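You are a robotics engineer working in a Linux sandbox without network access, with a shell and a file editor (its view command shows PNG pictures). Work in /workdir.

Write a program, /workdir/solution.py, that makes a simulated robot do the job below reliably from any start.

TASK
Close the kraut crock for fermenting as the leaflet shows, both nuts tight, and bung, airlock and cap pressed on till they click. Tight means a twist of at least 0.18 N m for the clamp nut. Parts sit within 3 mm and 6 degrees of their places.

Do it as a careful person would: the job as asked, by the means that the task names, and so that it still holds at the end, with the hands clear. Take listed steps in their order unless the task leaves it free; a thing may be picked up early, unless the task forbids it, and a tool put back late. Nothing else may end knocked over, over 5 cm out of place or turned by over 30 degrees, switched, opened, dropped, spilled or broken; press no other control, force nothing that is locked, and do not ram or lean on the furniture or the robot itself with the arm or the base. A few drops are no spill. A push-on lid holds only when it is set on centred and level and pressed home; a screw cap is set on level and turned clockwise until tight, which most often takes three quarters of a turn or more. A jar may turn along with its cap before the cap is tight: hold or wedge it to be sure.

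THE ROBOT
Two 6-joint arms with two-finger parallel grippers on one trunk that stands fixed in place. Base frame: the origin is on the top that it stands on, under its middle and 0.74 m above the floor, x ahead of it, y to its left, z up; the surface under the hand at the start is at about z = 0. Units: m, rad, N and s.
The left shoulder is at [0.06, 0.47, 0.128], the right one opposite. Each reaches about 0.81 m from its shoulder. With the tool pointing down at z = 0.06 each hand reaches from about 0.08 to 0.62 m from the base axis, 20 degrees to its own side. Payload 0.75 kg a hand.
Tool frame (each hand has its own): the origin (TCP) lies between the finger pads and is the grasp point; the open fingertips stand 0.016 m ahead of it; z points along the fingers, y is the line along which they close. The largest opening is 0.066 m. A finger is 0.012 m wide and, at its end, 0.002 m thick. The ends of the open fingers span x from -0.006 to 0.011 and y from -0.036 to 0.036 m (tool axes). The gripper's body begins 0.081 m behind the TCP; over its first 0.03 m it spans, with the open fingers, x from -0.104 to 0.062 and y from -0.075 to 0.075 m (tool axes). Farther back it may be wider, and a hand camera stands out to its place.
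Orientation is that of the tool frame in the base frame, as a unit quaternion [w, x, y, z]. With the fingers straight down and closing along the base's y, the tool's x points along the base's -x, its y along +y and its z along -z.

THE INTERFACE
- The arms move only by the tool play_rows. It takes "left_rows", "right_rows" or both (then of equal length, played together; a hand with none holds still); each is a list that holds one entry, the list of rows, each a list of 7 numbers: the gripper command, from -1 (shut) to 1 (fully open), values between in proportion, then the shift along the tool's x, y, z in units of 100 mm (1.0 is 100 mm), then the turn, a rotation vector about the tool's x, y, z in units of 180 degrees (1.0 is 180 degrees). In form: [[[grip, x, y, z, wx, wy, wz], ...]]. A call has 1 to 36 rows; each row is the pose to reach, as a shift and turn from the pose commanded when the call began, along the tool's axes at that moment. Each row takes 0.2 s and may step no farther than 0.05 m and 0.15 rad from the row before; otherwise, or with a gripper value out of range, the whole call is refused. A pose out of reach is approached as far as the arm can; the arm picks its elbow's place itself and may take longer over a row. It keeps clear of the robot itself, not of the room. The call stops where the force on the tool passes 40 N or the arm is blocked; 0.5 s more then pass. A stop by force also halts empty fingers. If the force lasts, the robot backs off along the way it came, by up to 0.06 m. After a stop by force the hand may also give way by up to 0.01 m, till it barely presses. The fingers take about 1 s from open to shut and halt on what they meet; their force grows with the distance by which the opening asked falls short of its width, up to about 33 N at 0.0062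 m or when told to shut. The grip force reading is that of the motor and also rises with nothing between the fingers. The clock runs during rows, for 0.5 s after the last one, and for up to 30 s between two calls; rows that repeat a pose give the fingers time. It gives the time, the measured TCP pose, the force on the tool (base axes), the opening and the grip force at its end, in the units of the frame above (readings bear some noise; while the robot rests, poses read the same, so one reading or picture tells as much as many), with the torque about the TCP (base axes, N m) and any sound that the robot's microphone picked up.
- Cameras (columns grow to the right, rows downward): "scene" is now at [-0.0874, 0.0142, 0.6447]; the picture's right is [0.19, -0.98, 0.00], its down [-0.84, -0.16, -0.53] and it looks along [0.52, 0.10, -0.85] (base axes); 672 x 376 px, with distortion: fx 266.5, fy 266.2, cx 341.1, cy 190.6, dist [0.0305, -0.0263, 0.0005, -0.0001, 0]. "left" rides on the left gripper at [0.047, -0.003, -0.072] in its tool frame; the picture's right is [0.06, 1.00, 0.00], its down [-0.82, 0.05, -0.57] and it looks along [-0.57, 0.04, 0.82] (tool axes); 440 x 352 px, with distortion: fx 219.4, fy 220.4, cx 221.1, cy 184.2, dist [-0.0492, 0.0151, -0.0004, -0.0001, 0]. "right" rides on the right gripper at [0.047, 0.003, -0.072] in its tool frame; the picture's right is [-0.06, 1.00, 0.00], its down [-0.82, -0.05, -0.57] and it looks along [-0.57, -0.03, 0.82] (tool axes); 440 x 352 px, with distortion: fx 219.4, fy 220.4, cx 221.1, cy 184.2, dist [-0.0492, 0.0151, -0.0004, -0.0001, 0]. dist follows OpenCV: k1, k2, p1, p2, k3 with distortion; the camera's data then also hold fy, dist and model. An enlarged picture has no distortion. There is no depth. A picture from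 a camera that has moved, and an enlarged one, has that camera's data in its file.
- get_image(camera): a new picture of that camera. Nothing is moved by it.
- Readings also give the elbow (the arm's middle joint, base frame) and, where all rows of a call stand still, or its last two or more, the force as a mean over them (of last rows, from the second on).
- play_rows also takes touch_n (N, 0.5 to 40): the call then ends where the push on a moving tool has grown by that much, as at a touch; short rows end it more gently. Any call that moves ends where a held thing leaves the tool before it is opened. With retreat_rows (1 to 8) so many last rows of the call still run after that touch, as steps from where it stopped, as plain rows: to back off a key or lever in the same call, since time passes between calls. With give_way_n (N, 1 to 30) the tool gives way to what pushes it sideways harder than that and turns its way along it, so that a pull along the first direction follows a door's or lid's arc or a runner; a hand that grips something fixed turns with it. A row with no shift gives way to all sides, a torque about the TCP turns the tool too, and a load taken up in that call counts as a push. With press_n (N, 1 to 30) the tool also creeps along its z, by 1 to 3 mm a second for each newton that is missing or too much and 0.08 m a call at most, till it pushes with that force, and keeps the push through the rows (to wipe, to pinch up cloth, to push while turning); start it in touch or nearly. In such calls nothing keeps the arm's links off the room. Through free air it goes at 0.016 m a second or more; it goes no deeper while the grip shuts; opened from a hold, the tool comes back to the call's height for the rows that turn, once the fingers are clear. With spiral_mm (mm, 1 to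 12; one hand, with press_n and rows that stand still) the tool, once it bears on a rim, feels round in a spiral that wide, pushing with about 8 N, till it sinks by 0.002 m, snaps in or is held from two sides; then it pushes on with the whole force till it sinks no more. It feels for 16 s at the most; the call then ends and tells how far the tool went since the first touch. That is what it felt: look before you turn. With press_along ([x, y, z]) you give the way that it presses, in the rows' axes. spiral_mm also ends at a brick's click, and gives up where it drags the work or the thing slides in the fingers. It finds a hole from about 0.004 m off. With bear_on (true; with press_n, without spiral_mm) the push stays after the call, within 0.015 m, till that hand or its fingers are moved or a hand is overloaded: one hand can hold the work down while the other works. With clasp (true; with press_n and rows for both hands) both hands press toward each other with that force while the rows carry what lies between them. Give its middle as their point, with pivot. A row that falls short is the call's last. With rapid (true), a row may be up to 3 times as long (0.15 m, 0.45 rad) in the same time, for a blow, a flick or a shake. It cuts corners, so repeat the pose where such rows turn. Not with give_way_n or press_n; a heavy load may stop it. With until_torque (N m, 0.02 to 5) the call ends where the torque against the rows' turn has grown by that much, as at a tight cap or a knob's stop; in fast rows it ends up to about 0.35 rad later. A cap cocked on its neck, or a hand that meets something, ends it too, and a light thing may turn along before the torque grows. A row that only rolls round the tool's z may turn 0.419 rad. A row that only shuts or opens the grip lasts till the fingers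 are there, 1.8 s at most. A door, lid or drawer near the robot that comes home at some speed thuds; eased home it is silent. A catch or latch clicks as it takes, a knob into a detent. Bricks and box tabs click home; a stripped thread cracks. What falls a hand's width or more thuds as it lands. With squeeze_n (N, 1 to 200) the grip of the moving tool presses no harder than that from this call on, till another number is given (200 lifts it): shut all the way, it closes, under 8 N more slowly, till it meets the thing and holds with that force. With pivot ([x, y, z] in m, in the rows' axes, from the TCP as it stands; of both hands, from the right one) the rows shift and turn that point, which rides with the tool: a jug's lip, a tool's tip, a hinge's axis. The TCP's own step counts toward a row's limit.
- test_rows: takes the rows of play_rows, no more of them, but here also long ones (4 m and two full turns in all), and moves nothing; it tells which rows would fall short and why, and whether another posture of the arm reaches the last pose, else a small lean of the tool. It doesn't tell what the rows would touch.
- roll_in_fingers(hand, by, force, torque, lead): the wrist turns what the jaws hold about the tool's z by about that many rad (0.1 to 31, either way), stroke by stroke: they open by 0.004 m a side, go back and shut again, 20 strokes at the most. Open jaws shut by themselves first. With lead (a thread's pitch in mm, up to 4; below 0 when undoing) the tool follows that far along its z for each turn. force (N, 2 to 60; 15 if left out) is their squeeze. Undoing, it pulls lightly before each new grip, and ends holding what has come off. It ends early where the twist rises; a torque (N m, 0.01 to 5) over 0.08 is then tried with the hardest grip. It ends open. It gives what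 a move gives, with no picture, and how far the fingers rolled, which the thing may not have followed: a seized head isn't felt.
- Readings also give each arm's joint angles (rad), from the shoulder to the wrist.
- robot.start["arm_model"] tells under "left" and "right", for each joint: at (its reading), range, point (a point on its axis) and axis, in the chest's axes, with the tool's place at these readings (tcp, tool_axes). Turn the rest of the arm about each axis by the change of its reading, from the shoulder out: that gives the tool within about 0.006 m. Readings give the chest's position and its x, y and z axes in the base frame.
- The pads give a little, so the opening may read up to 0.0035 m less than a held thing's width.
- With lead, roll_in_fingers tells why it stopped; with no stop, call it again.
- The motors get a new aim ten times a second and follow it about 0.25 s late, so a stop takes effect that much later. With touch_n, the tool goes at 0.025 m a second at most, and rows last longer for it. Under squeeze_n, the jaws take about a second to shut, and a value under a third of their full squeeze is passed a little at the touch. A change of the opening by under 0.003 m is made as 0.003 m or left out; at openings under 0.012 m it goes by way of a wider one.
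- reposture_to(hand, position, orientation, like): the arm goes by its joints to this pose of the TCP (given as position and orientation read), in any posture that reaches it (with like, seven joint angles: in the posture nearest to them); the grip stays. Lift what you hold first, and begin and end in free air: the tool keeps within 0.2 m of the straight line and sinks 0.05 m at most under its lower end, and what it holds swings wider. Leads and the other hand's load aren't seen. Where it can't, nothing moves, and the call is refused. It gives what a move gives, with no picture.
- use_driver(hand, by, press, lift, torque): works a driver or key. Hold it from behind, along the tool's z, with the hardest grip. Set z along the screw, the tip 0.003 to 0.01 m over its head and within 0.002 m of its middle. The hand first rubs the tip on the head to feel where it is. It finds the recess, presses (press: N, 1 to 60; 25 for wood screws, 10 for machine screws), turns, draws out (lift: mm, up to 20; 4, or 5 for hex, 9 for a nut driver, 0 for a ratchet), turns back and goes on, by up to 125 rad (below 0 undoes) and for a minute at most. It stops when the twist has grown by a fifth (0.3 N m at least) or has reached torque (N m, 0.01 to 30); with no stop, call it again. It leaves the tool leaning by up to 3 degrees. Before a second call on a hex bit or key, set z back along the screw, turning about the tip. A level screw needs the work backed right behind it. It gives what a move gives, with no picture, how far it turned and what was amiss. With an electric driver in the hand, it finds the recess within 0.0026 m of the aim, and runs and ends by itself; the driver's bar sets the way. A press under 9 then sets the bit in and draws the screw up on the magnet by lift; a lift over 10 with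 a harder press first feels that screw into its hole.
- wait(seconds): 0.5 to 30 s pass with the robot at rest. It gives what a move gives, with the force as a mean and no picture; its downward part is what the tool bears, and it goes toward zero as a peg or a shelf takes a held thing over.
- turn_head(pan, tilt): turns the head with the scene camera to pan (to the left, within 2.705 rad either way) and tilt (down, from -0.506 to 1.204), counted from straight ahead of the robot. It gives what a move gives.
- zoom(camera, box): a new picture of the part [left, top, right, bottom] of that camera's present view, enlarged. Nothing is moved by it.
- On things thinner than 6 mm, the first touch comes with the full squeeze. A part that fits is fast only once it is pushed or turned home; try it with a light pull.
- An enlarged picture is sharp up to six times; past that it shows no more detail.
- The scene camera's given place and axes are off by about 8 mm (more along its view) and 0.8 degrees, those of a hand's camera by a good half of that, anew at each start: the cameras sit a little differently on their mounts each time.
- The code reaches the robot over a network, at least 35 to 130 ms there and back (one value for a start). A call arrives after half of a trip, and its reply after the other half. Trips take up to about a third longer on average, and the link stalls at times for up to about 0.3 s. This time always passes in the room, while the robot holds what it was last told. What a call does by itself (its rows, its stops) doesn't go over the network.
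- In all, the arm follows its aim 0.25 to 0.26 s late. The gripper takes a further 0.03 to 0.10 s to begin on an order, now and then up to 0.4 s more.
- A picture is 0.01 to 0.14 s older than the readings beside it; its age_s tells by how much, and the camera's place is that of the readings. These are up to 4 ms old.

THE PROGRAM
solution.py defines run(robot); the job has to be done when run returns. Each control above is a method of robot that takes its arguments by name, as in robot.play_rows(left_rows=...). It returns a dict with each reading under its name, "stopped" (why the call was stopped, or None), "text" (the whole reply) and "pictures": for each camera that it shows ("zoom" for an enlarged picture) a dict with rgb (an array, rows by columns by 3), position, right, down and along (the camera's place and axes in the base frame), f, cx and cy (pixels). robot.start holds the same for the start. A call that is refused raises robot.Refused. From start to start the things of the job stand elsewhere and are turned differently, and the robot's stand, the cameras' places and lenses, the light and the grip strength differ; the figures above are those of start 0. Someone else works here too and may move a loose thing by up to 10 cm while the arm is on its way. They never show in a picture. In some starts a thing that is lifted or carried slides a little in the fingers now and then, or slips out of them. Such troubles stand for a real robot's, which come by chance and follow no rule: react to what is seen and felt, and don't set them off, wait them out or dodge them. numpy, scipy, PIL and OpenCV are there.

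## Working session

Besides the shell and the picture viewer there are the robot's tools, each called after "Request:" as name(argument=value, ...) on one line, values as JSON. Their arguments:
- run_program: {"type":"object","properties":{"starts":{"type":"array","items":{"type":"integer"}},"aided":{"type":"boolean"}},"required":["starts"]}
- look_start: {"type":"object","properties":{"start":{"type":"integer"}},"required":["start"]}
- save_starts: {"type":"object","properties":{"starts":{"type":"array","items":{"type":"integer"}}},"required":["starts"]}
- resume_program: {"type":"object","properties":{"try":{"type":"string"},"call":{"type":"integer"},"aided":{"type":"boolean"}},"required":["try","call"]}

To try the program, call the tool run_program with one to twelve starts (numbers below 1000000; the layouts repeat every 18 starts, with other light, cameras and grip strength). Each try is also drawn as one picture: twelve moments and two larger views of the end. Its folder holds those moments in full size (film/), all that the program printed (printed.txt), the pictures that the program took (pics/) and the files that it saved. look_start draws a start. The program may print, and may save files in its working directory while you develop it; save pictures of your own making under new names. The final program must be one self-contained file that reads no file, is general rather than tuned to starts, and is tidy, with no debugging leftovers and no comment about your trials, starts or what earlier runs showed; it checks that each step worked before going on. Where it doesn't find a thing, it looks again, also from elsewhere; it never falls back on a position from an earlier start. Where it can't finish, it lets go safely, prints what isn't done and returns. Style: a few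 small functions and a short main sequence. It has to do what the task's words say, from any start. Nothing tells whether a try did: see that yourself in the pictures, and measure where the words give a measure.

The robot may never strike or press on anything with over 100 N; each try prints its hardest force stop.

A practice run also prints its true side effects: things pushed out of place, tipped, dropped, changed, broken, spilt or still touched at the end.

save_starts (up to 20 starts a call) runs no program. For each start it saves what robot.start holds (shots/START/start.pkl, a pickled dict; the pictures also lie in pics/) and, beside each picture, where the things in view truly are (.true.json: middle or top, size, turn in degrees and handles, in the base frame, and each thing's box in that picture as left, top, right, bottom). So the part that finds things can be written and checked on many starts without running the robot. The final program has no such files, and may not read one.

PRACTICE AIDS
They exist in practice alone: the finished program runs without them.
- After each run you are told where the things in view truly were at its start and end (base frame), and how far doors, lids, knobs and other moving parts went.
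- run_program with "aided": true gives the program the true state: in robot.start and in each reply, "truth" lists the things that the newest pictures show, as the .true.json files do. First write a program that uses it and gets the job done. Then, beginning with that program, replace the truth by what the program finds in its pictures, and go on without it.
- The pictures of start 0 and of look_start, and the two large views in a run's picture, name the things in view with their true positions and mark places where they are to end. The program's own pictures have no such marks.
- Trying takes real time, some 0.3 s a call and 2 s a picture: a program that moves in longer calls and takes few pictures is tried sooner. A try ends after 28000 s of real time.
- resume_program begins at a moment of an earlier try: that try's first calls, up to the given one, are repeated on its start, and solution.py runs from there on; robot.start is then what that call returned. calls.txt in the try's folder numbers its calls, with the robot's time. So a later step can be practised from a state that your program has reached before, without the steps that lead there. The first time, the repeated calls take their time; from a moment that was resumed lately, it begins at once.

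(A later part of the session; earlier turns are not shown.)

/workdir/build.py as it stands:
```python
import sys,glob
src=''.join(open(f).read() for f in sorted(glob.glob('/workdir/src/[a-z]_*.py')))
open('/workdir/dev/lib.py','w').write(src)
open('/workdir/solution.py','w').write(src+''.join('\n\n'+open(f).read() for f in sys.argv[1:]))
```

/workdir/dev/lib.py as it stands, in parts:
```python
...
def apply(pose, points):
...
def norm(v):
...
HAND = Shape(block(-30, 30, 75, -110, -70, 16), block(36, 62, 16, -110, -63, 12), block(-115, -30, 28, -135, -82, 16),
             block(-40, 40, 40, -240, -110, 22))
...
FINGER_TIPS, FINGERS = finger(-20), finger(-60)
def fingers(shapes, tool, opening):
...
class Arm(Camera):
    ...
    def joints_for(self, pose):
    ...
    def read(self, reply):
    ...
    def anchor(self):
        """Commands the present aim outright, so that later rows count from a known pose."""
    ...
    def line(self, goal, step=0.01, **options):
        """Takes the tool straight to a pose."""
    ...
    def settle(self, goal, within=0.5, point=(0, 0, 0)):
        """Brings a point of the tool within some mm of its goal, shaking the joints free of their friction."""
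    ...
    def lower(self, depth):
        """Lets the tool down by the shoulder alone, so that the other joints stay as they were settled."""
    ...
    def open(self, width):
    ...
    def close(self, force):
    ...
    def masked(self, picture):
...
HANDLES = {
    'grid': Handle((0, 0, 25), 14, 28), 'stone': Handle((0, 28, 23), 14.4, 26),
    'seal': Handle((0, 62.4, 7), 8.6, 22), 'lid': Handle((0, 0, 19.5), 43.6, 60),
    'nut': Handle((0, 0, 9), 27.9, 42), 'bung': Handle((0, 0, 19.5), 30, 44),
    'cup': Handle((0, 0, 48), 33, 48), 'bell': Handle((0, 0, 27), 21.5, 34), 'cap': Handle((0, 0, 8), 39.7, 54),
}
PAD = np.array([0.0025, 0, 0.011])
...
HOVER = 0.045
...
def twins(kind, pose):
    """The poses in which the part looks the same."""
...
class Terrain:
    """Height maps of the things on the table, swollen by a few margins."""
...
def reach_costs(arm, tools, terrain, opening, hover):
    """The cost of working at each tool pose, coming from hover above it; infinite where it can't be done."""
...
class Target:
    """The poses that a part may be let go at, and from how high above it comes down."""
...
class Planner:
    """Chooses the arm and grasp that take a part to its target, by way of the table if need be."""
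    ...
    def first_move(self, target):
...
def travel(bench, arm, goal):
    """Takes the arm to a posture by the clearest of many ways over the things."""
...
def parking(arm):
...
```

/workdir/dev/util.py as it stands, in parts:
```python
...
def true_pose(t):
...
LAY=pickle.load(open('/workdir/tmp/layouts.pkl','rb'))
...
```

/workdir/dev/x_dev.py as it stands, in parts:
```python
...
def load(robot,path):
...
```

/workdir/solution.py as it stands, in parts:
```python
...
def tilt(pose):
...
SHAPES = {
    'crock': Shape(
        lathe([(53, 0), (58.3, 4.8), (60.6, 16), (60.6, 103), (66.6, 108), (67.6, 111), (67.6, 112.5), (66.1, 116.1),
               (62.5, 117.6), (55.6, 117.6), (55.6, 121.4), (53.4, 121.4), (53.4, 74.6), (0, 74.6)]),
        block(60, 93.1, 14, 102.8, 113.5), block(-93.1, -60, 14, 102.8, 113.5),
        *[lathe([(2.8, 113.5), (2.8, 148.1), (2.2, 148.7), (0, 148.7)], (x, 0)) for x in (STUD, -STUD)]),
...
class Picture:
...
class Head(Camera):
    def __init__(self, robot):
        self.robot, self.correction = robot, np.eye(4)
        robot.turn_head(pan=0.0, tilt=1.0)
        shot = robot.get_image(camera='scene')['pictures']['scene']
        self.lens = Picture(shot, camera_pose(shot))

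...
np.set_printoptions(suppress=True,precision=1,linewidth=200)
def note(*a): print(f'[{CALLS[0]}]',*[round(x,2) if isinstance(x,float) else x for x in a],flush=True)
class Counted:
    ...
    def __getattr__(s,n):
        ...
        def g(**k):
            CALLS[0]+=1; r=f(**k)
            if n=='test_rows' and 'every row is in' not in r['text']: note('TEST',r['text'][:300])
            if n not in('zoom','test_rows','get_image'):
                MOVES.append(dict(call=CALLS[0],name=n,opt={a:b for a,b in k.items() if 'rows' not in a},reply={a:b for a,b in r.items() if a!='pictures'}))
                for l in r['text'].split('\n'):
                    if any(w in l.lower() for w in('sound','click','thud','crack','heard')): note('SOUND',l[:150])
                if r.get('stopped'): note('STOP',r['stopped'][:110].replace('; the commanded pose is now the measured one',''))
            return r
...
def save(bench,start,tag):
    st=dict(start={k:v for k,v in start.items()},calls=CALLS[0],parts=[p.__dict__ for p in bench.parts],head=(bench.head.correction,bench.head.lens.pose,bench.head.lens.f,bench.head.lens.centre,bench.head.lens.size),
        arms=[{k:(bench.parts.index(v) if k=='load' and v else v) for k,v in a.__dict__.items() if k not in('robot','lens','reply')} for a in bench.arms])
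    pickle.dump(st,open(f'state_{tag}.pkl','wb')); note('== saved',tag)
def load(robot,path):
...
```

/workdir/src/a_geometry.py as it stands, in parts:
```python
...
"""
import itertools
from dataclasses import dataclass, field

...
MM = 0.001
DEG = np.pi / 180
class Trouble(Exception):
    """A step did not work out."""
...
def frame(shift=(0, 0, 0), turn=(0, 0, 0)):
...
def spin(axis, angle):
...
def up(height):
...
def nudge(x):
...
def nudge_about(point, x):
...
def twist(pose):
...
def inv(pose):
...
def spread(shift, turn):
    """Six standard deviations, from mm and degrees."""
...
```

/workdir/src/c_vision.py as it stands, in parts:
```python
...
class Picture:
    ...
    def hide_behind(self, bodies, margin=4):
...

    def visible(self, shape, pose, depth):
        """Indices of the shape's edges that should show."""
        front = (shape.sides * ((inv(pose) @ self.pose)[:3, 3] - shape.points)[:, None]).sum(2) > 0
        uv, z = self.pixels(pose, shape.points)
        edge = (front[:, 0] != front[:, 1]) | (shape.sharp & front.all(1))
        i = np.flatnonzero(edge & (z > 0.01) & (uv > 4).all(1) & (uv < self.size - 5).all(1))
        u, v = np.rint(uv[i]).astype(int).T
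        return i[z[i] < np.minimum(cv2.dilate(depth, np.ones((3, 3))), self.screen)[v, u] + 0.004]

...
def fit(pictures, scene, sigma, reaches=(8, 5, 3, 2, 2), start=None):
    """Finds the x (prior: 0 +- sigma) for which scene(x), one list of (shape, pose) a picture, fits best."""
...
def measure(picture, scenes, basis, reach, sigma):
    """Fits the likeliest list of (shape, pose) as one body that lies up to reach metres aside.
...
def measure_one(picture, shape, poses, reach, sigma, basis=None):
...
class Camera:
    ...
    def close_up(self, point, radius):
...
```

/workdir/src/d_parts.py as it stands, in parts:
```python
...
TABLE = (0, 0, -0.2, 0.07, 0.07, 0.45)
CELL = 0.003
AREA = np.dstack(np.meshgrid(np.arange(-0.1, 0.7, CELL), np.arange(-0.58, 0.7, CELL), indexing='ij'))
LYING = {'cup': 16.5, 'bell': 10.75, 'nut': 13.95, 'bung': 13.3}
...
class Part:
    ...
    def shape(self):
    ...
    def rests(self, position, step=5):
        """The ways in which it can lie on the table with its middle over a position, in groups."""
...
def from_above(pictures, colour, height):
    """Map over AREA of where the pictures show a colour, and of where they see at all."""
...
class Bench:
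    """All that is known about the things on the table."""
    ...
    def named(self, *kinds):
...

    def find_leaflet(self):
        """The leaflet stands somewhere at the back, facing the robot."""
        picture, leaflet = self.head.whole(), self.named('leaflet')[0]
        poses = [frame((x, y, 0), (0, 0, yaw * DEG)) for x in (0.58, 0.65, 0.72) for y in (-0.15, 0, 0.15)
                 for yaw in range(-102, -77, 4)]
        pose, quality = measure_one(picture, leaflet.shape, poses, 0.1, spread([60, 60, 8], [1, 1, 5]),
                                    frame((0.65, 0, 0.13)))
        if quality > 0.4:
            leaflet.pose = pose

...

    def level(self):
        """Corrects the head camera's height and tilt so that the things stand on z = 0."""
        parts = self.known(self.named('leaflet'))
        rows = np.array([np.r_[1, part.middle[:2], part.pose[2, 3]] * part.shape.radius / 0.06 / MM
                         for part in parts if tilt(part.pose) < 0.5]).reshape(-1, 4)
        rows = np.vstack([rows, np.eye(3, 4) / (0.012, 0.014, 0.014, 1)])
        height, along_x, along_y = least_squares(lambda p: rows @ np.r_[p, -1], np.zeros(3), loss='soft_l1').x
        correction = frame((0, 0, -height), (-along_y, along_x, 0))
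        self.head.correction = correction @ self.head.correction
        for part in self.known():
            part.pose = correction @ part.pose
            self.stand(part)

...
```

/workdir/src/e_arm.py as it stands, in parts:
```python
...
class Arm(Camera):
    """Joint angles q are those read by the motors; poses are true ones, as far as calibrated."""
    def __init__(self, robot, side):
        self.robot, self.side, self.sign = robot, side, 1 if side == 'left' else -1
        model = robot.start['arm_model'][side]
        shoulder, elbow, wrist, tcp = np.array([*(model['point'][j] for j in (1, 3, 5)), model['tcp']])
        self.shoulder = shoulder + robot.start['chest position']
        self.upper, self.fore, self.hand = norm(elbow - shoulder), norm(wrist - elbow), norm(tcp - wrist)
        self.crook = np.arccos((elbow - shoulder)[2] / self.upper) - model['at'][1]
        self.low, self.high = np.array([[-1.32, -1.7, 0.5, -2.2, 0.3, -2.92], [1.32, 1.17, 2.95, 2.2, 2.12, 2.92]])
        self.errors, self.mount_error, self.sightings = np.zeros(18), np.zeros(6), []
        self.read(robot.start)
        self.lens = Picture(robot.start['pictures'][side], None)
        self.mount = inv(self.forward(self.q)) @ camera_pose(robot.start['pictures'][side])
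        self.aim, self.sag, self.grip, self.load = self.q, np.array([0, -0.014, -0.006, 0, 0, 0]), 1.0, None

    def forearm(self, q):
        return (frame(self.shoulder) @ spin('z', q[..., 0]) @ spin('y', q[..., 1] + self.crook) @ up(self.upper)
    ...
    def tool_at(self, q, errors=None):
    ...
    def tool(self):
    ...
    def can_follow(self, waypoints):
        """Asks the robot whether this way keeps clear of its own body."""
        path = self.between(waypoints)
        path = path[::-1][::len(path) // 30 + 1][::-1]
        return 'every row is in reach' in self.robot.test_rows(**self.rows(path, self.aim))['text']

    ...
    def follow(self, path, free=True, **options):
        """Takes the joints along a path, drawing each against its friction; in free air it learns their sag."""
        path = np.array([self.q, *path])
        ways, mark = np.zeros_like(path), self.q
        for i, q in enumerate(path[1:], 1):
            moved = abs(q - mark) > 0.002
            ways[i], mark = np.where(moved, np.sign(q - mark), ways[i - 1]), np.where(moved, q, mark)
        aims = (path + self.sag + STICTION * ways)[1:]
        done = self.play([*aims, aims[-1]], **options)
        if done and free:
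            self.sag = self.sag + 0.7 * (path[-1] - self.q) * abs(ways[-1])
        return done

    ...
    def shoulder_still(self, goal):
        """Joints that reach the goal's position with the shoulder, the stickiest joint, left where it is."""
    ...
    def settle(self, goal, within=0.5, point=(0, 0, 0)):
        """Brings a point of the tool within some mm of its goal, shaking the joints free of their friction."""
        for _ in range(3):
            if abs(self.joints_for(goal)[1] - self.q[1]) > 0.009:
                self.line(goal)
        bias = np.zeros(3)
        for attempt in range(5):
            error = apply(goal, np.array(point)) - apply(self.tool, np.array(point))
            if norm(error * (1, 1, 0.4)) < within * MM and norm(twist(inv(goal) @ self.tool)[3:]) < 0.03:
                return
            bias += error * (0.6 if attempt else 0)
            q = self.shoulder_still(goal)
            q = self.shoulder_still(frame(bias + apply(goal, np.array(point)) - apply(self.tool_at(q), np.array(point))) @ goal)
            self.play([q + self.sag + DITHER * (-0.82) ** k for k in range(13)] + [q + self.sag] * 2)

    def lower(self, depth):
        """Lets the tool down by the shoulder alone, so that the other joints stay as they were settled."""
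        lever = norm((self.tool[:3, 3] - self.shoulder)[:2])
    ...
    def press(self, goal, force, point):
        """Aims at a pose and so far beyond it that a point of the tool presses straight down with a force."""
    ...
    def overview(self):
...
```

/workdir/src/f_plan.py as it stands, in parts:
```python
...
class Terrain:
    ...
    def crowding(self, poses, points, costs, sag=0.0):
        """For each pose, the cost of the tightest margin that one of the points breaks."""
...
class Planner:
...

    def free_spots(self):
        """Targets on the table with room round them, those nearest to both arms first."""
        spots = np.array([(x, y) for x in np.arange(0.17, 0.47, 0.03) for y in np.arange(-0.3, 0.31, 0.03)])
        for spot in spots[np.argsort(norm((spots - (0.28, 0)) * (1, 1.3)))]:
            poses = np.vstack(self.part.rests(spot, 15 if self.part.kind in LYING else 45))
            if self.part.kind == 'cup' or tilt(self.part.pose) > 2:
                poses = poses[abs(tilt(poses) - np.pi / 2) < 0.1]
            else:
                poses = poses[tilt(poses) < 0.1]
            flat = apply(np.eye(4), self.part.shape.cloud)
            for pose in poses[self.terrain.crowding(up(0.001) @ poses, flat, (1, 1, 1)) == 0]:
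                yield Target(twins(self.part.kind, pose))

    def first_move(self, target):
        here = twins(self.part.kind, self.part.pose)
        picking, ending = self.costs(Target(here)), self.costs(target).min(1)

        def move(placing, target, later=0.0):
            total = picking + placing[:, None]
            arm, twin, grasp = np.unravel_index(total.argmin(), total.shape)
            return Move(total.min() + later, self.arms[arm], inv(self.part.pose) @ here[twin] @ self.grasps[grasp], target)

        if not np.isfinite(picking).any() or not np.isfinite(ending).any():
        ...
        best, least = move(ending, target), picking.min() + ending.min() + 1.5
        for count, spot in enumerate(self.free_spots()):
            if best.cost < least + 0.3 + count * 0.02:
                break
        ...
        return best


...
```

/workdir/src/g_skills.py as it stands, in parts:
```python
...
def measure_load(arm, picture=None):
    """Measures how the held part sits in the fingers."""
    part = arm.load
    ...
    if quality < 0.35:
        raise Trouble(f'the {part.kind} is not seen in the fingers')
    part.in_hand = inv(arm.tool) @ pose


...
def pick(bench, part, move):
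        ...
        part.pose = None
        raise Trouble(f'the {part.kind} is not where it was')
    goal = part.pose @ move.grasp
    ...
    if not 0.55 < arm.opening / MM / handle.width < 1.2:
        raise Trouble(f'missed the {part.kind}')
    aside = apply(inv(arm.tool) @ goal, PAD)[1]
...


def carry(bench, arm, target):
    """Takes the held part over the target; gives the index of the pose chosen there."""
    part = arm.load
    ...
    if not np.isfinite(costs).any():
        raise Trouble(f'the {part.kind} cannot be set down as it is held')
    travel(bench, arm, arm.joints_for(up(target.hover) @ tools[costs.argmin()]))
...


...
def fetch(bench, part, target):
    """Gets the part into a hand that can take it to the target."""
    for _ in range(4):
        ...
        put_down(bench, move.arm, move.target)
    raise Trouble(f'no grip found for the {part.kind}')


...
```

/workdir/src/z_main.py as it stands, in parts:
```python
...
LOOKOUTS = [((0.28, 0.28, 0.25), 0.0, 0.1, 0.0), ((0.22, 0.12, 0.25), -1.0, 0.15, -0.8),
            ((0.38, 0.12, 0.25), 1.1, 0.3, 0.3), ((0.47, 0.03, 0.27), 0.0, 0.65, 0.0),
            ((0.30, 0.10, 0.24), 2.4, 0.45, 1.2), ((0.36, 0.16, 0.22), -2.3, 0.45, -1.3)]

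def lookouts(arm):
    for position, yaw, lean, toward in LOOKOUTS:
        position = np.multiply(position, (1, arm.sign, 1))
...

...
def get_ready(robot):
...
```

```bash
cd /workdir && cat dev/shapes_p.py; cat tmp/p2.py | head -30; python3 - <<'E'
import sys; sys.path.insert(0,'dev')
from util import *
for k in range(18):
    c=[t for t in LAY[k] if t['name']=='kraut crock'][0]
    T=true_pose(c)[1]; s=[apply(T,np.array([x,0,0]))[:2] for x in(.08,-.08)]
    print(k,np.round(c['centre'][:2],2),round(c['yaw']),[[round(float(norm(p-(.06,y))),2) for y in(.47,-.47)] for p in s],len(LAY[k]))
E
```

```text
from util import *
import inspect,lib
exec(inspect.getsource(lib.Shape).replace('< 0.99999]','< 2]').replace("corners[np.unique(np.round(corners / 0.005), axis=0, return_index=True)[1]]","None").replace("< 0.3) & creases","< 0.3) & creases & (norm(edges[:,2])*norm(edges[:,3])>.5)"))
def lug(x0,x1,y,z0,z1,b):
    def rr(y,x1,c): return [(x0,-y),(x1-c,-y),(x1,-y+c),(x1,y-c),(x1-c,y),(x0,y)]
    return prism(rr(y,x1,b),z0,z1)
P=dict(
crock=dict(ri=53.3,rl=56,zl=123.4,zf=118.8,rf=66.5,fb=3,zb=110,rb=62,zk=76,lx=94,ly=14,lz0=105,lz1=115,sx=80,sr=3,sz=149,r0=55,z0=16),
lid=dict(r=69,t=11.7,rb=22,zb=25.7,rh=10,lx=94,ly=17,hx=80,hr=3.5),
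grid=dict(r=51,t=3.8,rp=7,z=38),stone=dict(r=50,d=9,t=16,kx=28.2,kr=7.4,z=31),seal=dict(ro=66,ri=57.4,t=7.7),
nut=dict(r=13.9,t=14.8,rh=3.1),bung=dict(r=15,z0=12.7,z=23,rs=9.5,rs0=8.2,rh=5),bell=dict(r=10.7,z=29.3),cap=dict(r=20,z=11),
cup=dict(r=16.3,z0=19.5,z=59,rs=4.76,zr=36,wr=.7,ri=13.8),holder=dict(x=60,y=25,t=24,x1=-30,r1=10.5,x2=30,r2=5.4))
def crock(ri,rl,zl,zf,rf,fb,zb,rb,zk,lx,ly,lz0,lz1,sx,sr,sz,r0,z0):
    return Shape(lathe([(r0,0),(r0*.3+rb*.7,z0*.3),(rb,z0),(rb,zb-8),(rf-1,zb-3),(rf,zb),(rf,zf-fb),(rf-.3*fb,zf-.3*fb),(rf-fb,zf),(rl,zf),(rl,zl),(ri,zl),(ri,zk),(0,zk)]),
      block(60,lx,ly,lz0,lz1),block(-lx,-60,ly,lz0,lz1),*[lathe([(sr,lz1),(sr,sz-.6),(sr-.6,sz),(0,sz)],(s*sx,0)) for s in(-1,1)])
def lid(r,t,rb,zb,rh,lx,ly,hx,hr): return Shape(prism([(lx,ly),*arc(r,ly),(-lx,ly),(-lx,-ly),*-arc(r,ly),(lx,-ly)],0,t),lathe([(rb,t),(rb,zb),(rh,zb),(rh,t)]),bore(hr,t,hx),bore(hr,t,-hx))
def grid(r,t,rp,z): return Shape(lathe([(0,0),(r,0),(r,t),(rp,t),(rp,z-2),(rp-.6,z-.6),(rp-2,z),(0,z)]))
def stone(r,d,t,kx,kr,z): return Shape(prism(arc(r,d),0,t),lathe([(kr,t),(kr,z-2),(kr-.6,z-.6),(kr-2,z),(0,z)],(0,kx)))
def seal(ro,ri,t): return Shape(lathe([(ri,t/2),(ri,0),(ro,0),(ro,t),(ri,t),(ri,t/2)]))
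def nut(r,t,rh): return Shape(lathe([(rh,5),(rh,0),(r,0),(r,t),(rh,t),(rh,t-5)]))
def bung(r,z0,z,rs,rs0,rh): return Shape(lathe([(0,0),(rs0,0),(rs,z0),(r,z0),(r,z-.8),(r-.8,z),(rh,z),(rh,z-5)]))
def bell(r,z): return Shape(lathe([(0,0),(r,0),(r,z-1),(r-1,z),(0,z)]))
def cap(r,z): return Shape(lathe([(0,0),(r,0),(r,z-1),(r-1,z),(0,z)]))
def band(r,z,w): return lathe([(r-.1,z-w),(r+.05,z-w),(r+.05,z+w),(r-.1,z+w)])
def cup(r,z0,z,rs,zr,wr,ri): return Shape(lathe([(0,0),(rs-1,0),(rs,2),(rs,z0),(r-1,z0),(r,z0+1),(r,z),(ri,z),(ri,z0+3)]),band(r,zr,wr))
def holder(x,y,t,x1,r1,x2,r2): return Shape(block(-x,x,y,0,t),bore(r1,t,x1),bore(r2,t,x2))
import functools
@functools.lru_cache(64)
def make(n,d=None): return globals()[n](**{k:v+.0137*np.sin(i*7.+1)+(d[i] if d else 0) for i,(k,v) in enumerate(P[n].items())})
def refine(n,items,rounds=(4,3,2,2,2),sd=1.0,fixed=()):
    """items: (picture,pose,sigma6)"""
    m=len(P[n]); mids=[apply(T,SHAPES[n].middle) for p,T,s in items]
    @functools.lru_cache(2000)
    def ps(i,x): return nudge_about(mids[i],np.array(x))@items[i][1]
    def scene(x): sh=make(n,tuple(x[:m])); return [[(sh,ps(i,tuple(x[m+6*i:m+6*i+6])))] for i in range(len(items))]
    r=fit([p for p,T,s in items],scene,np.r_[[1e-4 if k in fixed else sd for k in P[n]],np.ravel([s for p,T,s in items])],rounds)
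    print(n,len(items),'q %.2f'%r.quality(),' '.join('%s=%.2f'%(k,v+d+.0137*np.sin(list(P[n]).index(k)*7.+1))+('?' if c>.1**2 else '') for (k,v),d,c in zip(P[n].items(),r.x,np.diag(r.covariance))),flush=True)
    return scene(r.x)
import sys; sys.path[:0]=['dev','tmp']
from p1 import *
b=mkbench(0)
for part,T,h in seats(b):
    if part.kind=='cup': break
    part.pose=T
pl=Planner(b,part)
pk=pl.costs(Target(twins('cup',part.pose))); en=pl.costs(Target(twins('cup',T),h))
leans=np.arange(-140,141,5)
print(np.isfinite(pk).sum(),np.isfinite(en).sum())
tools=twins('cup',part.pose)[:,None]@pl.grasps
for a in b.arms:
  for tw in (0,18):
    for g in range(len(leans)):
        t=tools[tw,g]
        if np.pi-tilt(t)<STEEPEST:
            q=a.joints_for(t); print(a.side,tw,leans[g],q.round(2),a.slack(q).round(2),pl.terrain.cost(a,q[None],.048))
# stud distances
for k in range(18):
    b=mkbench(k); c=b.crock.pose
    print(k,c[:2,3].round(2),[[round(norm((apply(c,np.array([x,0,0]))-a.shoulder)[:2]),3) for a in b.arms] for x in(.08,-.08)])
0 [0.3  0.11] -105 [[0.49, 0.55], [0.38, 0.71]] 14
1 [0.46 0.1 ] 88 [[0.5, 0.76], [0.6, 0.63]] 13
2 [0.36 0.05] -90 [[0.59, 0.54], [0.46, 0.67]] 14
3 [0.4  0.07] -97 [[0.58, 0.57], [0.48, 0.71]] 14
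4 [0.33 0.05] 158 [[0.44, 0.58], [0.57, 0.6]] 14
5 [ 0.45 -0.03] -152 [[0.62, 0.51], [0.65, 0.66]] 13
6 [0.5  0.11] 90 [[0.52, 0.79], [0.62, 0.67]] 14
7 [0.37 0.15] -1 [[0.51, 0.73], [0.39, 0.67]] 14
8 [ 0.4  -0.07] -89 [[0.71, 0.47], [0.58, 0.59]] 14
9 [0.38 0.08] -95 [[0.57, 0.56], [0.45, 0.7]] 14
10 [0.41 0.15] 131 [[0.39, 0.75], [0.55, 0.69]] 14
11 [0.36 0.09] -86 [[0.55, 0.57], [0.42, 0.7]] 14
12 [0.41 0.14] -11 [[0.55, 0.73], [0.42, 0.68]] 14
13 [0.4  0.04] -90 [[0.61, 0.55], [0.48, 0.68]] 12
14 [ 0.37 -0.04] 20 [[0.62, 0.6], [0.59, 0.47]] 14
15 [ 0.38 -0.01] -97 [[0.64, 0.49], [0.52, 0.63]] 14
16 [ 0.38 -0.09] -97 [[0.71, 0.43], [0.59, 0.56]] 14
17 [0.32 0.02] -88 [[0.59, 0.48], [0.45, 0.62]] 14
```

```bash
cd /workdir && cp -r src /workdir/tmp/src_v1 && rm src/g_skills.py && cat > src/g_handling.py <<'E'
# ---------------------------------------------------------------- picking up and putting down

def measure_load(arm, picture=None):
    """Measures how the held part sits in the fingers."""
    part, pads = arm.load, arm.tool @ frame(PAD)
    picture = picture or arm.masked(arm.close_up(apply(arm.tool @ part.in_hand, part.shape.middle), part.shape.radius))
    for angles, reach in (((0, -4, 4, -8, 8), 0.004), ((0, *range(-78, 79, 12)), 0.012)):
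        poses = [pads @ spin('y', angle * DEG) @ frame(-PAD) @ part.in_hand for angle in angles]
        pose, quality = measure_one(picture, part.shape, poses, reach, spread([3, 0.5, 2], [1.5, 4, 3]), pads)
        if quality > 0.4:
            part.in_hand = inv(arm.tool) @ pose
            return
    raise Trouble(f'the {part.kind} is not seen in the fingers')


def holds(arm, part):
    return 0.55 < arm.opening / MM / HANDLES[part.kind].width < 1.2


def park(bench, arms):
    for arm in arms:
        if abs(arm.q - parking(arm)).max() > 0.1:
            travel(bench, arm, parking(arm))
            arm.anchor()


def pick(bench, part, move):
    arm, handle = move.arm, HANDLES[part.kind]
    park(bench, [other for other in bench.arms if other is not arm])
    arm.open(handle.opening * MM)
    travel(bench, arm, arm.joints_for(up(HOVER) @ part.pose @ move.grasp))
    picture = arm.masked(arm.close_up(part.middle, part.shape.radius + 0.015))
    picture.hide_behind(bench.bodies([part]), 2)
    part.pose, quality = measure_one(picture, part.shape, [part.pose], 0.012, spread([10, 10, 2], [0.5, 0.5, 5]))
    if quality < 0.4:
        part.pose = None
        raise Trouble(f'the {part.kind} is not where it was')
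    goal = part.pose @ move.grasp
    arm.line(up(0.025) @ goal)
    arm.line(up(0.003) @ goal)
    arm.settle(goal, 1.0)
    arm.close(handle.force)
    aside = apply(inv(arm.tool) @ goal, PAD)[1]
    part.in_hand, part.pose, arm.load = frame((0, -aside, 0)) @ inv(arm.tool) @ part.pose, None, part
    if not holds(arm, part):
        raise Trouble(f'missed the {part.kind}')
    if not arm.line(up(HOVER) @ arm.tool):
        raise Trouble(f'could not lift the {part.kind}')
    measure_load(arm)


def carry(bench, arm, target):
    """Takes the held part over the target; gives the index of the pose chosen there."""
    part = arm.load
    tools = target.poses @ inv(part.in_hand)
    costs = reach_costs(arm, tools, Terrain(bench.bodies()), HANDLES[part.kind].opening * MM, target.hover)
    if not np.isfinite(costs).any():
        raise Trouble(f'the {part.kind} cannot be set down as it is held')
    travel(bench, arm, arm.joints_for(up(target.hover) @ tools[costs.argmin()]))
    return costs.argmin()


def let_go(arm, lift=HOVER):
    part, arm.load = arm.load, None
    part.pose = arm.tool @ part.in_hand
    arm.open(HANDLES[part.kind].opening * MM)
    arm.line(up(lift) @ arm.tool)


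def put_down(bench, arm, target):
    part = arm.load
    pose = target.poses[carry(bench, arm, target)]
    arm.line(up(0.005) @ pose @ inv(part.in_hand))
    arm.settle(up(0.003) @ pose @ inv(part.in_hand), 1.5)
    arm.lower(0.004)
    let_go(arm)
    part.pose = pose


def fetch(bench, part, target):
    """Gets the part into a hand that can take it to the target."""
    for _ in range(4):
        move = Planner(bench, part).first_move(target)
        pick(bench, part, move)
        if move.target is target:
            return move.arm
        put_down(bench, move.arm, move.target)
    raise Trouble(f'no grip found for the {part.kind}')


def empty_hand(bench, arm):
    """Draws a hand back after trouble, and sets what it still holds on the table."""
    part = arm.load
    if part:
        arm.close(HANDLES[part.kind].force)
    if part and not holds(arm, part):
        arm.load = None
    if not arm.load:
        arm.open(max(arm.opening + 0.012, 0.03))
    arm.line(up(0.05) @ arm.tool)
    if arm.load:
        put_down(bench, arm, Planner(bench, part).spot_for_load(arm))


E
cat > src/h_fitting.py <<'E'
# ---------------------------------------------------------------- fitting parts

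@dataclass
class Seat:
    """A place on another part; from entry mm above it, the part that goes there may touch."""
    on: Part
    offset: np.ndarray
    entry: float

    @property
    def pose(self):
        return self.on.pose @ self.offset


def sight(bench, arm, part, support):
    """Measures a part and the crock under it, from the hand's camera and the head's at once. Gives the part's pose."""
    held, parts = part is arm.load, bench.assembly()
    pose = arm.tool @ part.in_hand if held else part.pose
    middle, top = apply(pose, part.shape.middle), bench.crock.pose @ up(0.13)
    near = arm.masked(arm.close_up(middle, max(part.shape.radius, 0.06)))
    far = bench.head.close_up((middle + top[:3, 3]) / 2, 0.09)
    far.hide_behind(fingers(FINGERS, arm.tool, arm.opening) + [(HAND, arm.tool)], 8)
    if held:
        measure_load(arm, near)
        pose = arm.tool @ part.in_hand
    loose = spread([10, 10, 3], [0.5, 0.5, 4])

    def shift(picture, bodies, others, reach=0.012):
        seen = picture.with_hidden(others)
        return measure(seen, [bodies], top, reach, loose)[0][0] @ inv(bodies[0][1])

    crock, body = [p.body for p in parts], [(part.shape, pose)]
    from_head = shift(far, crock, body)
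    if part.kind == 'lid':
        offset = shift(far, body, [])
        moved = inv(offset) @ from_head
    else:
        moved = shift(near, crock, body)
        offset = from_head @ inv(moved)
    if not held:
        pose = moved @ pose
        pose = shift(near, [(part.shape, pose)], [], 0.005) @ pose
    basis = arm.tool @ frame(PAD) if held else frame(middle)

    def poses(x):
        crock_poses = [nudge_about(top[:3, 3], x[:6] + x[6:12] * (p is support)) @ moved @ p.pose for p in parts]
        return crock_poses + [basis @ nudge(x[12:18]) @ inv(basis) @ pose]

    def scene(x):
        bodies = [(p.shape, pose) for p, pose in zip(parts + [part], poses(x))]
        return [bodies, [(shape, nudge_about(top[:3, 3], x[18:]) @ offset @ pose) for shape, pose in bodies]]

    sigma = np.r_[spread(3, [0.5, 0.5, 2]), spread(0.5, 0.3) * (0.01 if support is bench.crock else 1),
                  spread([2, 0.5, 2], [1.5, 3, 3]) if held else spread(3, 3), spread(3, 0.5)]
    result = fit([near, far], scene, sigma, (5, 3, 2, 2))
    own = np.arange(2 * len(parts) + 2) % (len(parts) + 1) == len(parts)
    if result.quality(~own) < 0.35:
        raise Trouble('the crock is not where it was')
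    if result.quality(own) < 0.35:
        raise Trouble(f'the {part.kind} is not seen at the crock')
    *crock_poses, pose = poses(result.x)
    for p, p.pose in zip(parts, crock_poses):
        pass
    if held:
        part.in_hand = inv(arm.tool) @ pose
    return pose


def hover(bench, arm, seat, twin, height, within):
    """Brings the held part, by sight, to a height (mm) straight over its seat. Gives its pose when seated."""
    part = arm.load
    for _ in range(3):
        pose = sight(bench, arm, part, seat.on)
        seated = seat.pose @ twin
        aside = norm((inv(seated) @ pose)[:2, 3])
        arm.settle(up(height * MM) @ seated @ inv(part.in_hand), within, part.in_hand[:3, 3])
        if aside < 4 * within * MM:
            break
    return seated


def line_up(bench, part, seat, fuss=2):
    """Brings the part to just above where it may first touch. Gives the arm and the part's turn on its seat."""
    target = Target(twins(part.kind, seat.pose), (seat.entry + 14) * MM, fuss)
    arm = fetch(bench, part, target)
    twin = inv(seat.pose) @ target.poses[carry(bench, arm, target)]
    hover(bench, arm, seat, twin, seat.entry + 8, 2.5)
    hover(bench, arm, seat, twin, seat.entry + 3, 0.4)
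    return arm, twin


def height_over(arm, seated):
    return (inv(seated) @ arm.tool @ arm.load.in_hand)[2, 3]


def misfit(bench, arm, part, seat):
    """Measures a part that has been let go. Gives how far it lies aside, above (mm) and turned (degrees) from its seat."""
    part.pose = seat.pose
    try:
        part.pose = sight(bench, arm, part, seat.on)
    except Trouble:
        part.pose = None
        raise
    errors = twist(inv(twins(part.kind, seat.pose) @ frame(part.shape.middle)) @ part.pose @ frame(part.shape.middle))
    error = errors[norm(errors[:, 3:]).argmin()] / spread(1, 1)
    turned = norm(error[3:] if part.kind in ('stone', 'lid') else error[3:5])
    return norm(error[:2]), error[2], turned


def set_in(bench, part, seat):
    """Lowers a part onto its seat and lets go."""
    arm, twin = line_up(bench, part, seat)
    seated = seat.pose @ twin
    arm.lower(min(0.012, height_over(arm, seated)))
    if part.kind == 'stone':
        arm.line(up(0.006) @ seated @ inv(part.in_hand), step=0.004)
        seated = hover(bench, arm, seat, twin, 4, 0.5)
        arm.lower(height_over(arm, seated))
    elif height_over(arm, seated) > 0.005:
        arm.line(seated @ inv(part.in_hand), step=0.004, free=False)
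    let_go(arm)
    misfit(bench, arm, part, seat)
    part.fitted = True


E
python3 - <<'E'
import re
s=open('src/c_vision.py').read()
s=s.replace('''    def visible(self, shape''','''    def with_hidden(self, bodies):
        """A copy in which what lies behind the bodies is left out."""
        picture = copy.copy(self)
        picture.hide_behind(bodies, 2)
        return picture

    def visible(self, shape''')
open('src/c_vision.py','w').write(s)
s=open('src/a_geometry.py').read()
s=s.replace('import itertools\nfrom dataclasses import dataclass, field','import copy\nimport itertools\nfrom dataclasses import dataclass')
open('src/a_geometry.py','w').write(s)
s=open('src/d_parts.py').read()
s=s.replace('''    def find_leaflet(self):''','''    def assembly(self):
        """The crock and the parts that show on it."""
        closed = self.named('lid')[0].fitted
        return [self.crock] + [part for part in self.parts if part.fitted and not (closed and part.kind in ('grid', 'stone'))]

    def find_leaflet(self):''')
open('src/d_parts.py','w').write(s)
E
```

```text
(no output)
```

```bash
cd /workdir && python3 - <<'E'
s=open('src/f_plan.py').read()
a=s.index('    def free_spots(self):'); b=s.index('    def first_move(self, target):')
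s=s[:a]+'''    def free_spots(self, tilts):
        """Targets on the table with room round them, those nearest to both arms first."""
        spots = np.array([(x, y) for x in np.arange(0.17, 0.47, 0.03) for y in np.arange(-0.3, 0.31, 0.03)])
        for spot in spots[np.argsort(norm((spots - (0.28, 0)) * (1, 1.3)))]:
            poses = np.vstack(self.part.rests(spot, 15 if self.part.kind in LYING else 45))
            poses = poses[np.isin(np.rint(tilt(poses) / DEG), tilts)]
            for pose in poses[self.terrain.crowding(up(0.001) @ poses, self.part.shape.cloud, (1, 1, 1)) == 0]:
                yield Target(twins(self.part.kind, pose))

    def spot_for_load(self, arm):
        for spot in self.free_spots((0, 90)):
            if reach_costs(arm, spot.poses @ inv(self.part.in_hand), self.terrain, self.opening, HOVER).min() < 3:
                return spot
        raise Trouble(f'no place to put the {self.part.kind} down')

'''+s[b:]
s=s.replace('''        for count, spot in enumerate(self.free_spots()):''','''        lying = self.part.kind == 'cup' or tilt(self.part.pose) > 2
        for count, spot in enumerate(self.free_spots([90 if lying else 0])):''')
open('src/f_plan.py','w').write(s)
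s=open('src/d_parts.py').read()
s=s.replace('''    def level(self):''','''    def follow_crock(self):
        """Measures the crock, with all that is on it, from the head; searches round about if it has moved."""
        for reach in (0.012, 0.11, 0.012):
            parts, top = [self.crock] + [part for part in self.parts if part.fitted], self.crock.pose @ up(0.13)
            turns = top @ spin('z', np.arange(0, 180 if reach > 0.1 else 1, 12) * DEG) @ inv(top)
            poses, quality = measure(self.head.close_up(top[:3, 3] - (0, 0, 0.03), 0.09 + reach),
                                     [[(part.shape, turn @ part.pose) for part in parts] for turn in turns],
                                     top, reach, spread([reach / MM, reach / MM, 1], [0.3, 0.3, 5]))
            if quality > 0.45 or reach > 0.1:
                for part, pose in zip(parts, poses):
                    part.pose = pose
            if quality > 0.45 and reach < 0.1:
                return
        raise Trouble('the crock is not to be seen')

    def refresh(self):
        """Forgets loose parts where the head sees bare table, and looks for all that are missing."""
        pictures = self.head.overview()
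        loose = [part for part in self.parts if not part.fitted and part.kind in HANDLES]
        bare = from_above(pictures, TABLE, 0.005)[0]
        for part in loose:
            if part.pose is not None:
                i, j = np.rint((apply(part.pose, part.shape.cloud)[:, :2] - AREA[0, 0]) / CELL).astype(int).T
                if bare[i.clip(0, len(bare) - 1), j.clip(0, bare.shape[1] - 1)].mean() > 0.8:
                    part.pose = None
        self.spot(self.head, loose, pictures=pictures)

    def level(self):''')
open('src/d_parts.py','w').write(s)
s=open('src/e_arm.py').read()
s=s.replace('''        bias = np.zeros(3)
        for attempt in range(5):''','''        for attempt in range(5):''')
s=s.replace('''            bias += error * (0.6 if attempt else 0)
            q = self.shoulder_still(goal)
            q = self.shoulder_still(frame(bias + apply(goal, np.array(point)) - apply(self.tool_at(q), np.array(point))) @ goal)
''','''            q = self.shoulder_still(goal)
            aim = frame(apply(goal, np.array(point)) - apply(self.tool_at(q), np.array(point))) @ goal
            q = self.shoulder_still(aim)
            if attempt:
                self.sag = self.sag + 0.6 * (self.shoulder_still(frame(error) @ aim) - q)
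''')
s=s.replace('''        path = np.array([self.q, *path])
        ways,''','''        path = np.array([self.q, *path])
        ways,''')
open('src/e_arm.py','w').write(s)
s=open('src/z_main.py').read()
s+='''

def survey(bench, part):
    """With the hands empty and out of the way, looks the table over, and searches it for the part if need be."""
    for arm in bench.arms:
        if arm.load or arm.troubled:
            empty_hand(bench, arm)
        arm.troubled = False
    park(bench, bench.arms)
    bench.follow_crock()
    bench.refresh()
    for arm in bench.arms:
        for q in lookouts(arm, LOOKOUTS + FAR_LOOKOUTS):
            if part.pose is None:
                travel(bench, arm, q)
                bench.spot(arm, [part])
        park(bench, [arm])
    if part.pose is None:
        raise Trouble(f'the {part.kind} is not to be found')


def attempt(bench, step, part, *details):
    """Carries a step out, starting afresh after trouble."""
    for _ in range(TRIES):
        try:
            survey(bench, part)
            return step(bench, part, *details)
        except (Trouble, bench.head.robot.Refused) as trouble:
            print(f'{part.kind}: {trouble}')
            for arm in bench.arms:
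                arm.troubled = abs(arm.q - parking(arm)).max() > 0.1
    raise Trouble(f'gave up on the {part.kind}')
'''
s=s.replace('''def lookouts(arm):
    for position, yaw, lean, toward in LOOKOUTS:''','''FAR_LOOKOUTS = [((0.48, 0.30, 0.22), 1.2, 0.1, 0.0), ((0.45, 0.16, 0.25), 0.0, 0.3, 0.0)]
TRIES = 6


def lookouts(arm, places=LOOKOUTS):
    for position, yaw, lean, toward in places:''').replace('-1.3)]\n\n\nFAR','-1.3)]\nFAR')
open('src/z_main.py','w').write(s)
s=open('src/e_arm.py').read()
s=s.replace("np.array([0, -0.014, -0.006, 0, 0, 0]), 1.0, None\n","np.array([0, -0.014, -0.006, 0, 0, 0]), 1.0, None\n        self.troubled = False\n")
open('src/e_arm.py','w').write(s)
E
cat > dev/x_dev.py <<'E'
import pickle,time,os,traceback,builtins
LOG=[]; CALLS=[0]; MOVES=[]; OUT=open('notes.txt','w')
np.set_printoptions(suppress=True,precision=1,linewidth=200)
def note(*a): builtins.print(f'[{CALLS[0]}]',*[round(x,2) if isinstance(x,float) else x for x in a],flush=True,file=OUT)
def print(*a): note('PRINT',*a)
TRUTH=[None]
class Counted:
    def __init__(s,r): s.r=r; s.start=r.start; s.Refused=r.Refused
    def __getattr__(s,n):
        f=getattr(s.r,n)
        def g(**k):
            CALLS[0]+=1; r=f(**k)
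            if 'truth' in r: TRUTH[0]=r['truth']
            if n=='test_rows' and 'every row is in' not in r['text']: note('TEST',r['text'][:200])
            if n not in('zoom','test_rows','get_image'):
                MOVES.append(dict(call=CALLS[0],name=n,opt={a:b for a,b in k.items() if 'rows' not in a},reply={a:b for a,b in r.items() if a!='pictures'}))
                for l in r['text'].split('\n'):
                    if any(w in l.lower() for w in('sound','click','thud','crack','heard')): note('SOUND',l[:150])
                if r.get('stopped'): note('STOP',r['stopped'][:110].replace('; the commanded pose is now the measured one',''))
            return r
        return g
def wrap(cls,name,after):
    f=getattr(cls,name)
    def g(*a,**k):
        r=f(*a,**k); after(r,*a,**k); return r
    setattr(cls,name,g)
def hook(name,after):
    f=globals()[name]
    def g(*a,**k):
        r=f(*a,**k); after(r,*a,**k); return r
    globals()[name]=g
def _played(r,a,path,**k): MOVES[-1].update(side=a.side,aim=path[-1].copy(),q=a.q.copy(),tool=a.tool,sag=a.sag.copy(),rows=len(path),ok=r)
wrap(Arm,'play',_played)
_fit=fit; LAST=[None]; KEEP=[False]
def kind_of(shape): return ([k for k,v in SHAPES.items() if v is shape]+['?'])[0]
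def fit(pictures,scene,*a,**k):
    r=_fit(pictures,scene,*a,**k); LAST[0]=(pictures,scene,r); return r
def pack(p): return dict(rgb=p.rgb,f=p.f,centre=p.centre,pose=p.pose,screen=p.screen.astype(np.float16))
def keep(tag):
    pictures,scene,r=LAST[0]; n=0
    for p,b in zip(pictures,scene(r.x)):
        LOG.append(dict(call=CALLS[0],tag=tag,kinds=[kind_of(s) for s,_ in b],poses=[T for _,T in b],q=r.quality(slice(n,n+len(b))),pic=pack(p),truth=TRUTH[0])); n+=len(b)
def _measured(r,picture,scenes,basis,reach,sigma):
    import inspect
    if KEEP[0] and 'sight' not in [f.function for f in inspect.stack(0)[1:5]]:
        LOG.append(dict(call=CALLS[0],tag='m',kinds=[kind_of(s) for s,_ in scenes[0]],poses=r[0],q=r[1],pic=pack(picture),truth=TRUTH[0]))
hook('measure',_measured)
def true_rel(bench,part,pose):
    if not TRUTH[0]: return ''
    c=[t for t in TRUTH[0] if t['name']=='kraut crock']; m=apply(pose,part.shape.middle)
    p=sorted([t for t in TRUTH[0] if t['name'].endswith(part.kind)],key=lambda t:norm(t['centre']-m))
    if not c or not p: return ''
    C=frame((*c[0]['centre'][:2],0),(0,0,c[0]['yaw']*DEG))
    if C[:2,0]@bench.crock.pose[:2,0]<0: C=C@spin('z',np.pi)
    return 'true',apply(inv(C),np.array(p[0]['centre']))*1e3,p[0]['tilt']
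_sight=sight
def sight(bench,arm,part,support):
    try: pose=_sight(bench,arm,part,support)
    finally: keep('sight'); qs=[round(l['q'],2) for l in LOG[-2:]]
    rel=inv(bench.crock.pose)@pose
    note(' sight',part.kind,arm.side[0],*qs,apply(rel,part.shape.middle)*1e3,'tilt %.1f'%(tilt(rel)/DEG),*true_rel(bench,part,pose))
    return pose
hook('misfit',lambda r,bench,arm,part,seat:note('misfit',part.kind,np.array(r)))
hook('pick',lambda r,bench,part,move:note('picked',part.kind,move.arm.side,'cost %.1f lean %.0f'%(move.cost,180-tilt(move.arm.tool)/DEG),'w %.1f'%(move.arm.opening*1e3),twist(move.grasp@part.in_hand)/spread(1,1)))
def save(bench,start,tag):
    st=dict(start={k:v for k,v in start.items()},calls=CALLS[0],parts=[p.__dict__ for p in bench.parts],head=(bench.head.correction,bench.head.lens.pose,bench.head.lens.f,bench.head.lens.centre,bench.head.lens.size),
        arms=[{k:(bench.parts.index(v) if k=='load' and v else v) for k,v in a.__dict__.items() if k not in('robot','lens','reply')} for a in bench.arms])
    pickle.dump(st,open(f'state_{tag}.pkl','wb')); note('== saved',tag)
def load(robot,path):
    st=pickle.load(open(path,'rb')); robot.start=st['start']; CALLS[0]=st['calls']
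    arms=[Arm(robot,s) for s in('left','right')]; head=Head.__new__(Head); head.robot=robot; head.lens=Picture.__new__(Picture)
    head.correction,head.lens.pose,head.lens.f,head.lens.centre,head.lens.size=st['head']
    b=Bench(head,arms)
    for p,d in zip(b.parts,st['parts']): p.__dict__.update(d)
    for a,d in zip(arms,st['arms']):
        a.__dict__.update({k:v for k,v in d.items() if k not in('low','high')})
        if a.load is not None: a.load=b.parts[a.load]
    return b
def dev_run(robot,job,state=None):
    robot=Counted(robot); AIDED[0]='truth' in robot.start; bench=None
    try:
        if state: bench=load(robot,state)
        else: bench=get_ready(robot); save(bench,robot.start,'ready')
        KEEP[0]=True
        job(bench,lambda tag:save(bench,robot.start,tag))
    except Exception as e:
        note('EXC',traceback.format_exc()[-900:] if not isinstance(e,Trouble) else (e,[f.name for f in traceback.extract_tb(e.__traceback__)][2:]))
        builtins.print('EXC',repr(e)[:100])
        if bench: save(bench,robot.start,'exc')
    pickle.dump(dict(log=LOG,moves=MOVES),open('log.pkl','wb'))
def truth(arm,name,near):
    t=arm.robot.zoom(camera=arm.side,box=[0,0,440,352]).get('truth',[])
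    return [([round(c*1e3) for c in x['centre']],round(x['yaw']),x['tilt']) for x in t if name in x['name'] and norm(np.array(x['centre'][:2])-near[:2])<.04]
AIDED=[False]
E
cat > dev/x_t.py <<'E'
def status(arm,seat,tag):
    r=arm.reply; s=arm.side; D=inv(seat)@arm.tool@NUT[0]
    note(tag,D[:3,3]*1e3,'F',np.array(r.get(s+'_mean force',r[s+'_force'])),'lag',((arm.aim-arm.q-arm.sag)*1e3).round().astype(int),truth(arm,NUT[1],seat[:3,3]))
NUT=[None,'nut']
def push(bench,part,seat):
    kind=part.kind
    arm,twin=line_up(bench,part,seat); NUT[:]=part.in_hand,kind; seated=seat.pose@twin
    status(arm,seated,kind); note('lean',180-tilt(arm.tool)/DEG)
    arm.lower(.010); status(arm,seated,'lower'); n=len(MOVES)
    for f in (0,5,10,15,20,25,30):
        if not arm.press(seated@inv(part.in_hand),f,part.in_hand[:3,3]): break
        status(arm,seated,f'press{f}')
        if any('click' in m['reply']['text'] for m in MOVES[n:]): break
    arm.line(arm.tool,free=False)
    let_go(arm); misfit(bench,arm,part,seat); part.fitted=True
def job(bench,save):
    c=bench.crock; z=lambda h:up(h*MM); st=bench.named('stone'); P=lambda k:bench.named(k)[0]
    for tag,step,part,seat in [('grid',set_in,P('grid'),Seat(c,z(74.6),47)),('stone1',set_in,st[0],Seat(c,z(78.4),43)),
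       ('stone2',set_in,st[1],Seat(c,z(78.4)@spin('z',np.pi),43)),('seal',set_in,P('seal'),Seat(c,z(117),6)),('lid',set_in,P('lid'),Seat(c,z(123),25.7)),
       ('bung',push,P('bung'),Seat(P('lid'),z(13.5),12.2)),('cup',push,P('cup'),Seat(P('bung'),z(4),19.2)),('bell',set_in,P('bell'),Seat(P('cup'),z(40),19)),('cap',push,P('cap'),Seat(P('cup'),z(51),8))]:
        if part.fitted: continue
        attempt(bench,step,part,seat); save(tag)
def run(robot): dev_run(robot,job)
E
python3 build.py dev/x_dev.py dev/x_t.py && python3 -c "import ast;ast.parse(open('solution.py').read())"
```

```text
(no output)
```

Request:
run_program(starts=[0,7], aided=true)

```text
start 0: the program ran to its end; ended at 324 s after 241 calls; force stops 0; side effects: none; picture: runs/027_start0/film.png
truly, at the start (base frame, m): kraut crock middle [0.299, 0.114, 0.075], turned -105.0 degrees; pressing grid middle [0.235, 0.333, 0.019], turned 171.0 degrees; weight stone middle [0.457, 0.386, 0.016], turned -103.0 degrees; weight stone middle [0.472, 0.165, 0.016], turned 37.0 degrees; rubber seal middle [0.405, 0.564, 0.004], turned 166.0 degrees; crock lid middle [0.376, -0.151, 0.013], turned -91.0 degrees; airlock bell middle [0.497, 0.054, 0.015], turned -60.0 degrees; clamp nut middle [0.069, 0.177, 0.008], turned -13.0 degrees; clamp nut middle [0.422, 0.051, 0.008], turned 4.0 degrees; rubber bung middle [0.267, -0.229, 0.012], turned -174.0 degrees; airlock cup middle [0.155, 0.061, 0.017], turned -36.0 degrees; dust cap middle [0.149, -0.288, 0.006], turned -39.0 degrees; airlock holder middle [0.235, -0.07, 0.012], turned -90.0 degrees; kraut crock leaflet middle [0.644, 0.1, 0.133], turned -90.0 degrees
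truly, at the end (base frame, m): kraut crock middle [0.299, 0.114, 0.075], turned -105.0 degrees; pressing grid middle [0.299, 0.113, 0.094], turned -155.0 degrees; weight stone middle [0.271, 0.122, 0.094], turned 75.0 degrees; weight stone middle [0.327, 0.105, 0.094], turned -105.0 degrees; rubber seal middle [0.405, 0.564, 0.004], turned 166.0 degrees; crock lid middle [0.376, -0.151, 0.013], turned -91.0 degrees; airlock bell middle [0.497, 0.054, 0.015], turned -60.0 degrees; clamp nut middle [0.069, 0.177, 0.008], turned -13.0 degrees; clamp nut middle [0.422, 0.051, 0.008], turned 4.0 degrees; rubber bung middle [0.267, -0.229, 0.012], turned -174.0 degrees; airlock cup middle [0.155, 0.061, 0.017], turned -36.0 degrees; dust cap middle [0.149, -0.288, 0.006], turned -39.0 degrees
EXC Trouble('gave up on the seal')

start 7: the program ran to its end; ended at 398 s after 275 calls; force stops 0; side effects: none; picture: runs/027_start7/film.png
truly, at the start (base frame, m): kraut crock middle [0.372, 0.152, 0.075], turned -1.0 degrees; pressing grid middle [0.184, 0.326, 0.019], turned -66.0 degrees; weight stone middle [0.329, 0.32, 0.016], turned -54.0 degrees; weight stone middle [0.421, 0.366, 0.016], turned 77.0 degrees; rubber seal middle [0.303, 0.554, 0.004], turned -64.0 degrees; crock lid middle [0.37, -0.151, 0.013], turned -86.0 degrees; airlock bell middle [0.124, -0.326, 0.015], turned 85.0 degrees; clamp nut middle [0.16, 0.029, 0.008], turned -18.0 degrees; clamp nut middle [0.194, 0.158, 0.008], turned -134.0 degrees; rubber bung middle [0.484, -0.12, 0.012], turned -7.0 degrees; airlock cup middle [0.415, 0.023, 0.017], turned -171.0 degrees; dust cap middle [0.149, -0.193, 0.006], turned -138.0 degrees; airlock holder middle [0.235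, -0.07, 0.012], turned -90.0 degrees; kraut crock leaflet middle [0.644, 0.1, 0.133], turned -90.0 degrees
truly, at the end (base frame, m): kraut crock middle [0.372, 0.152, 0.075], turned -1.0 degrees; pressing grid middle [0.372, 0.151, 0.094], turned -57.0 degrees; weight stone middle [0.372, 0.183, 0.094], turned -1.0 degrees; weight stone middle [0.372, 0.122, 0.094], turned -180.0 degrees; rubber seal middle [0.185, 0.152, 0.004], turned 76.0 degrees; crock lid middle [0.37, -0.151, 0.013], turned -86.0 degrees; airlock bell middle [0.124, -0.326, 0.015], turned 85.0 degrees; clamp nut middle [0.16, 0.029, 0.008], turned -18.0 degrees; clamp nut middle [0.194, 0.158, 0.008], turned -134.0 degrees; rubber bung middle [0.484, -0.12, 0.012], turned -7.0 degrees; airlock cup middle [0.415, 0.023, 0.017], turned -171.0 degrees; dust cap middle [0.149, -0.193, 0.006], turned -138.0 degrees
EXC Trouble('gave up on the seal')
```

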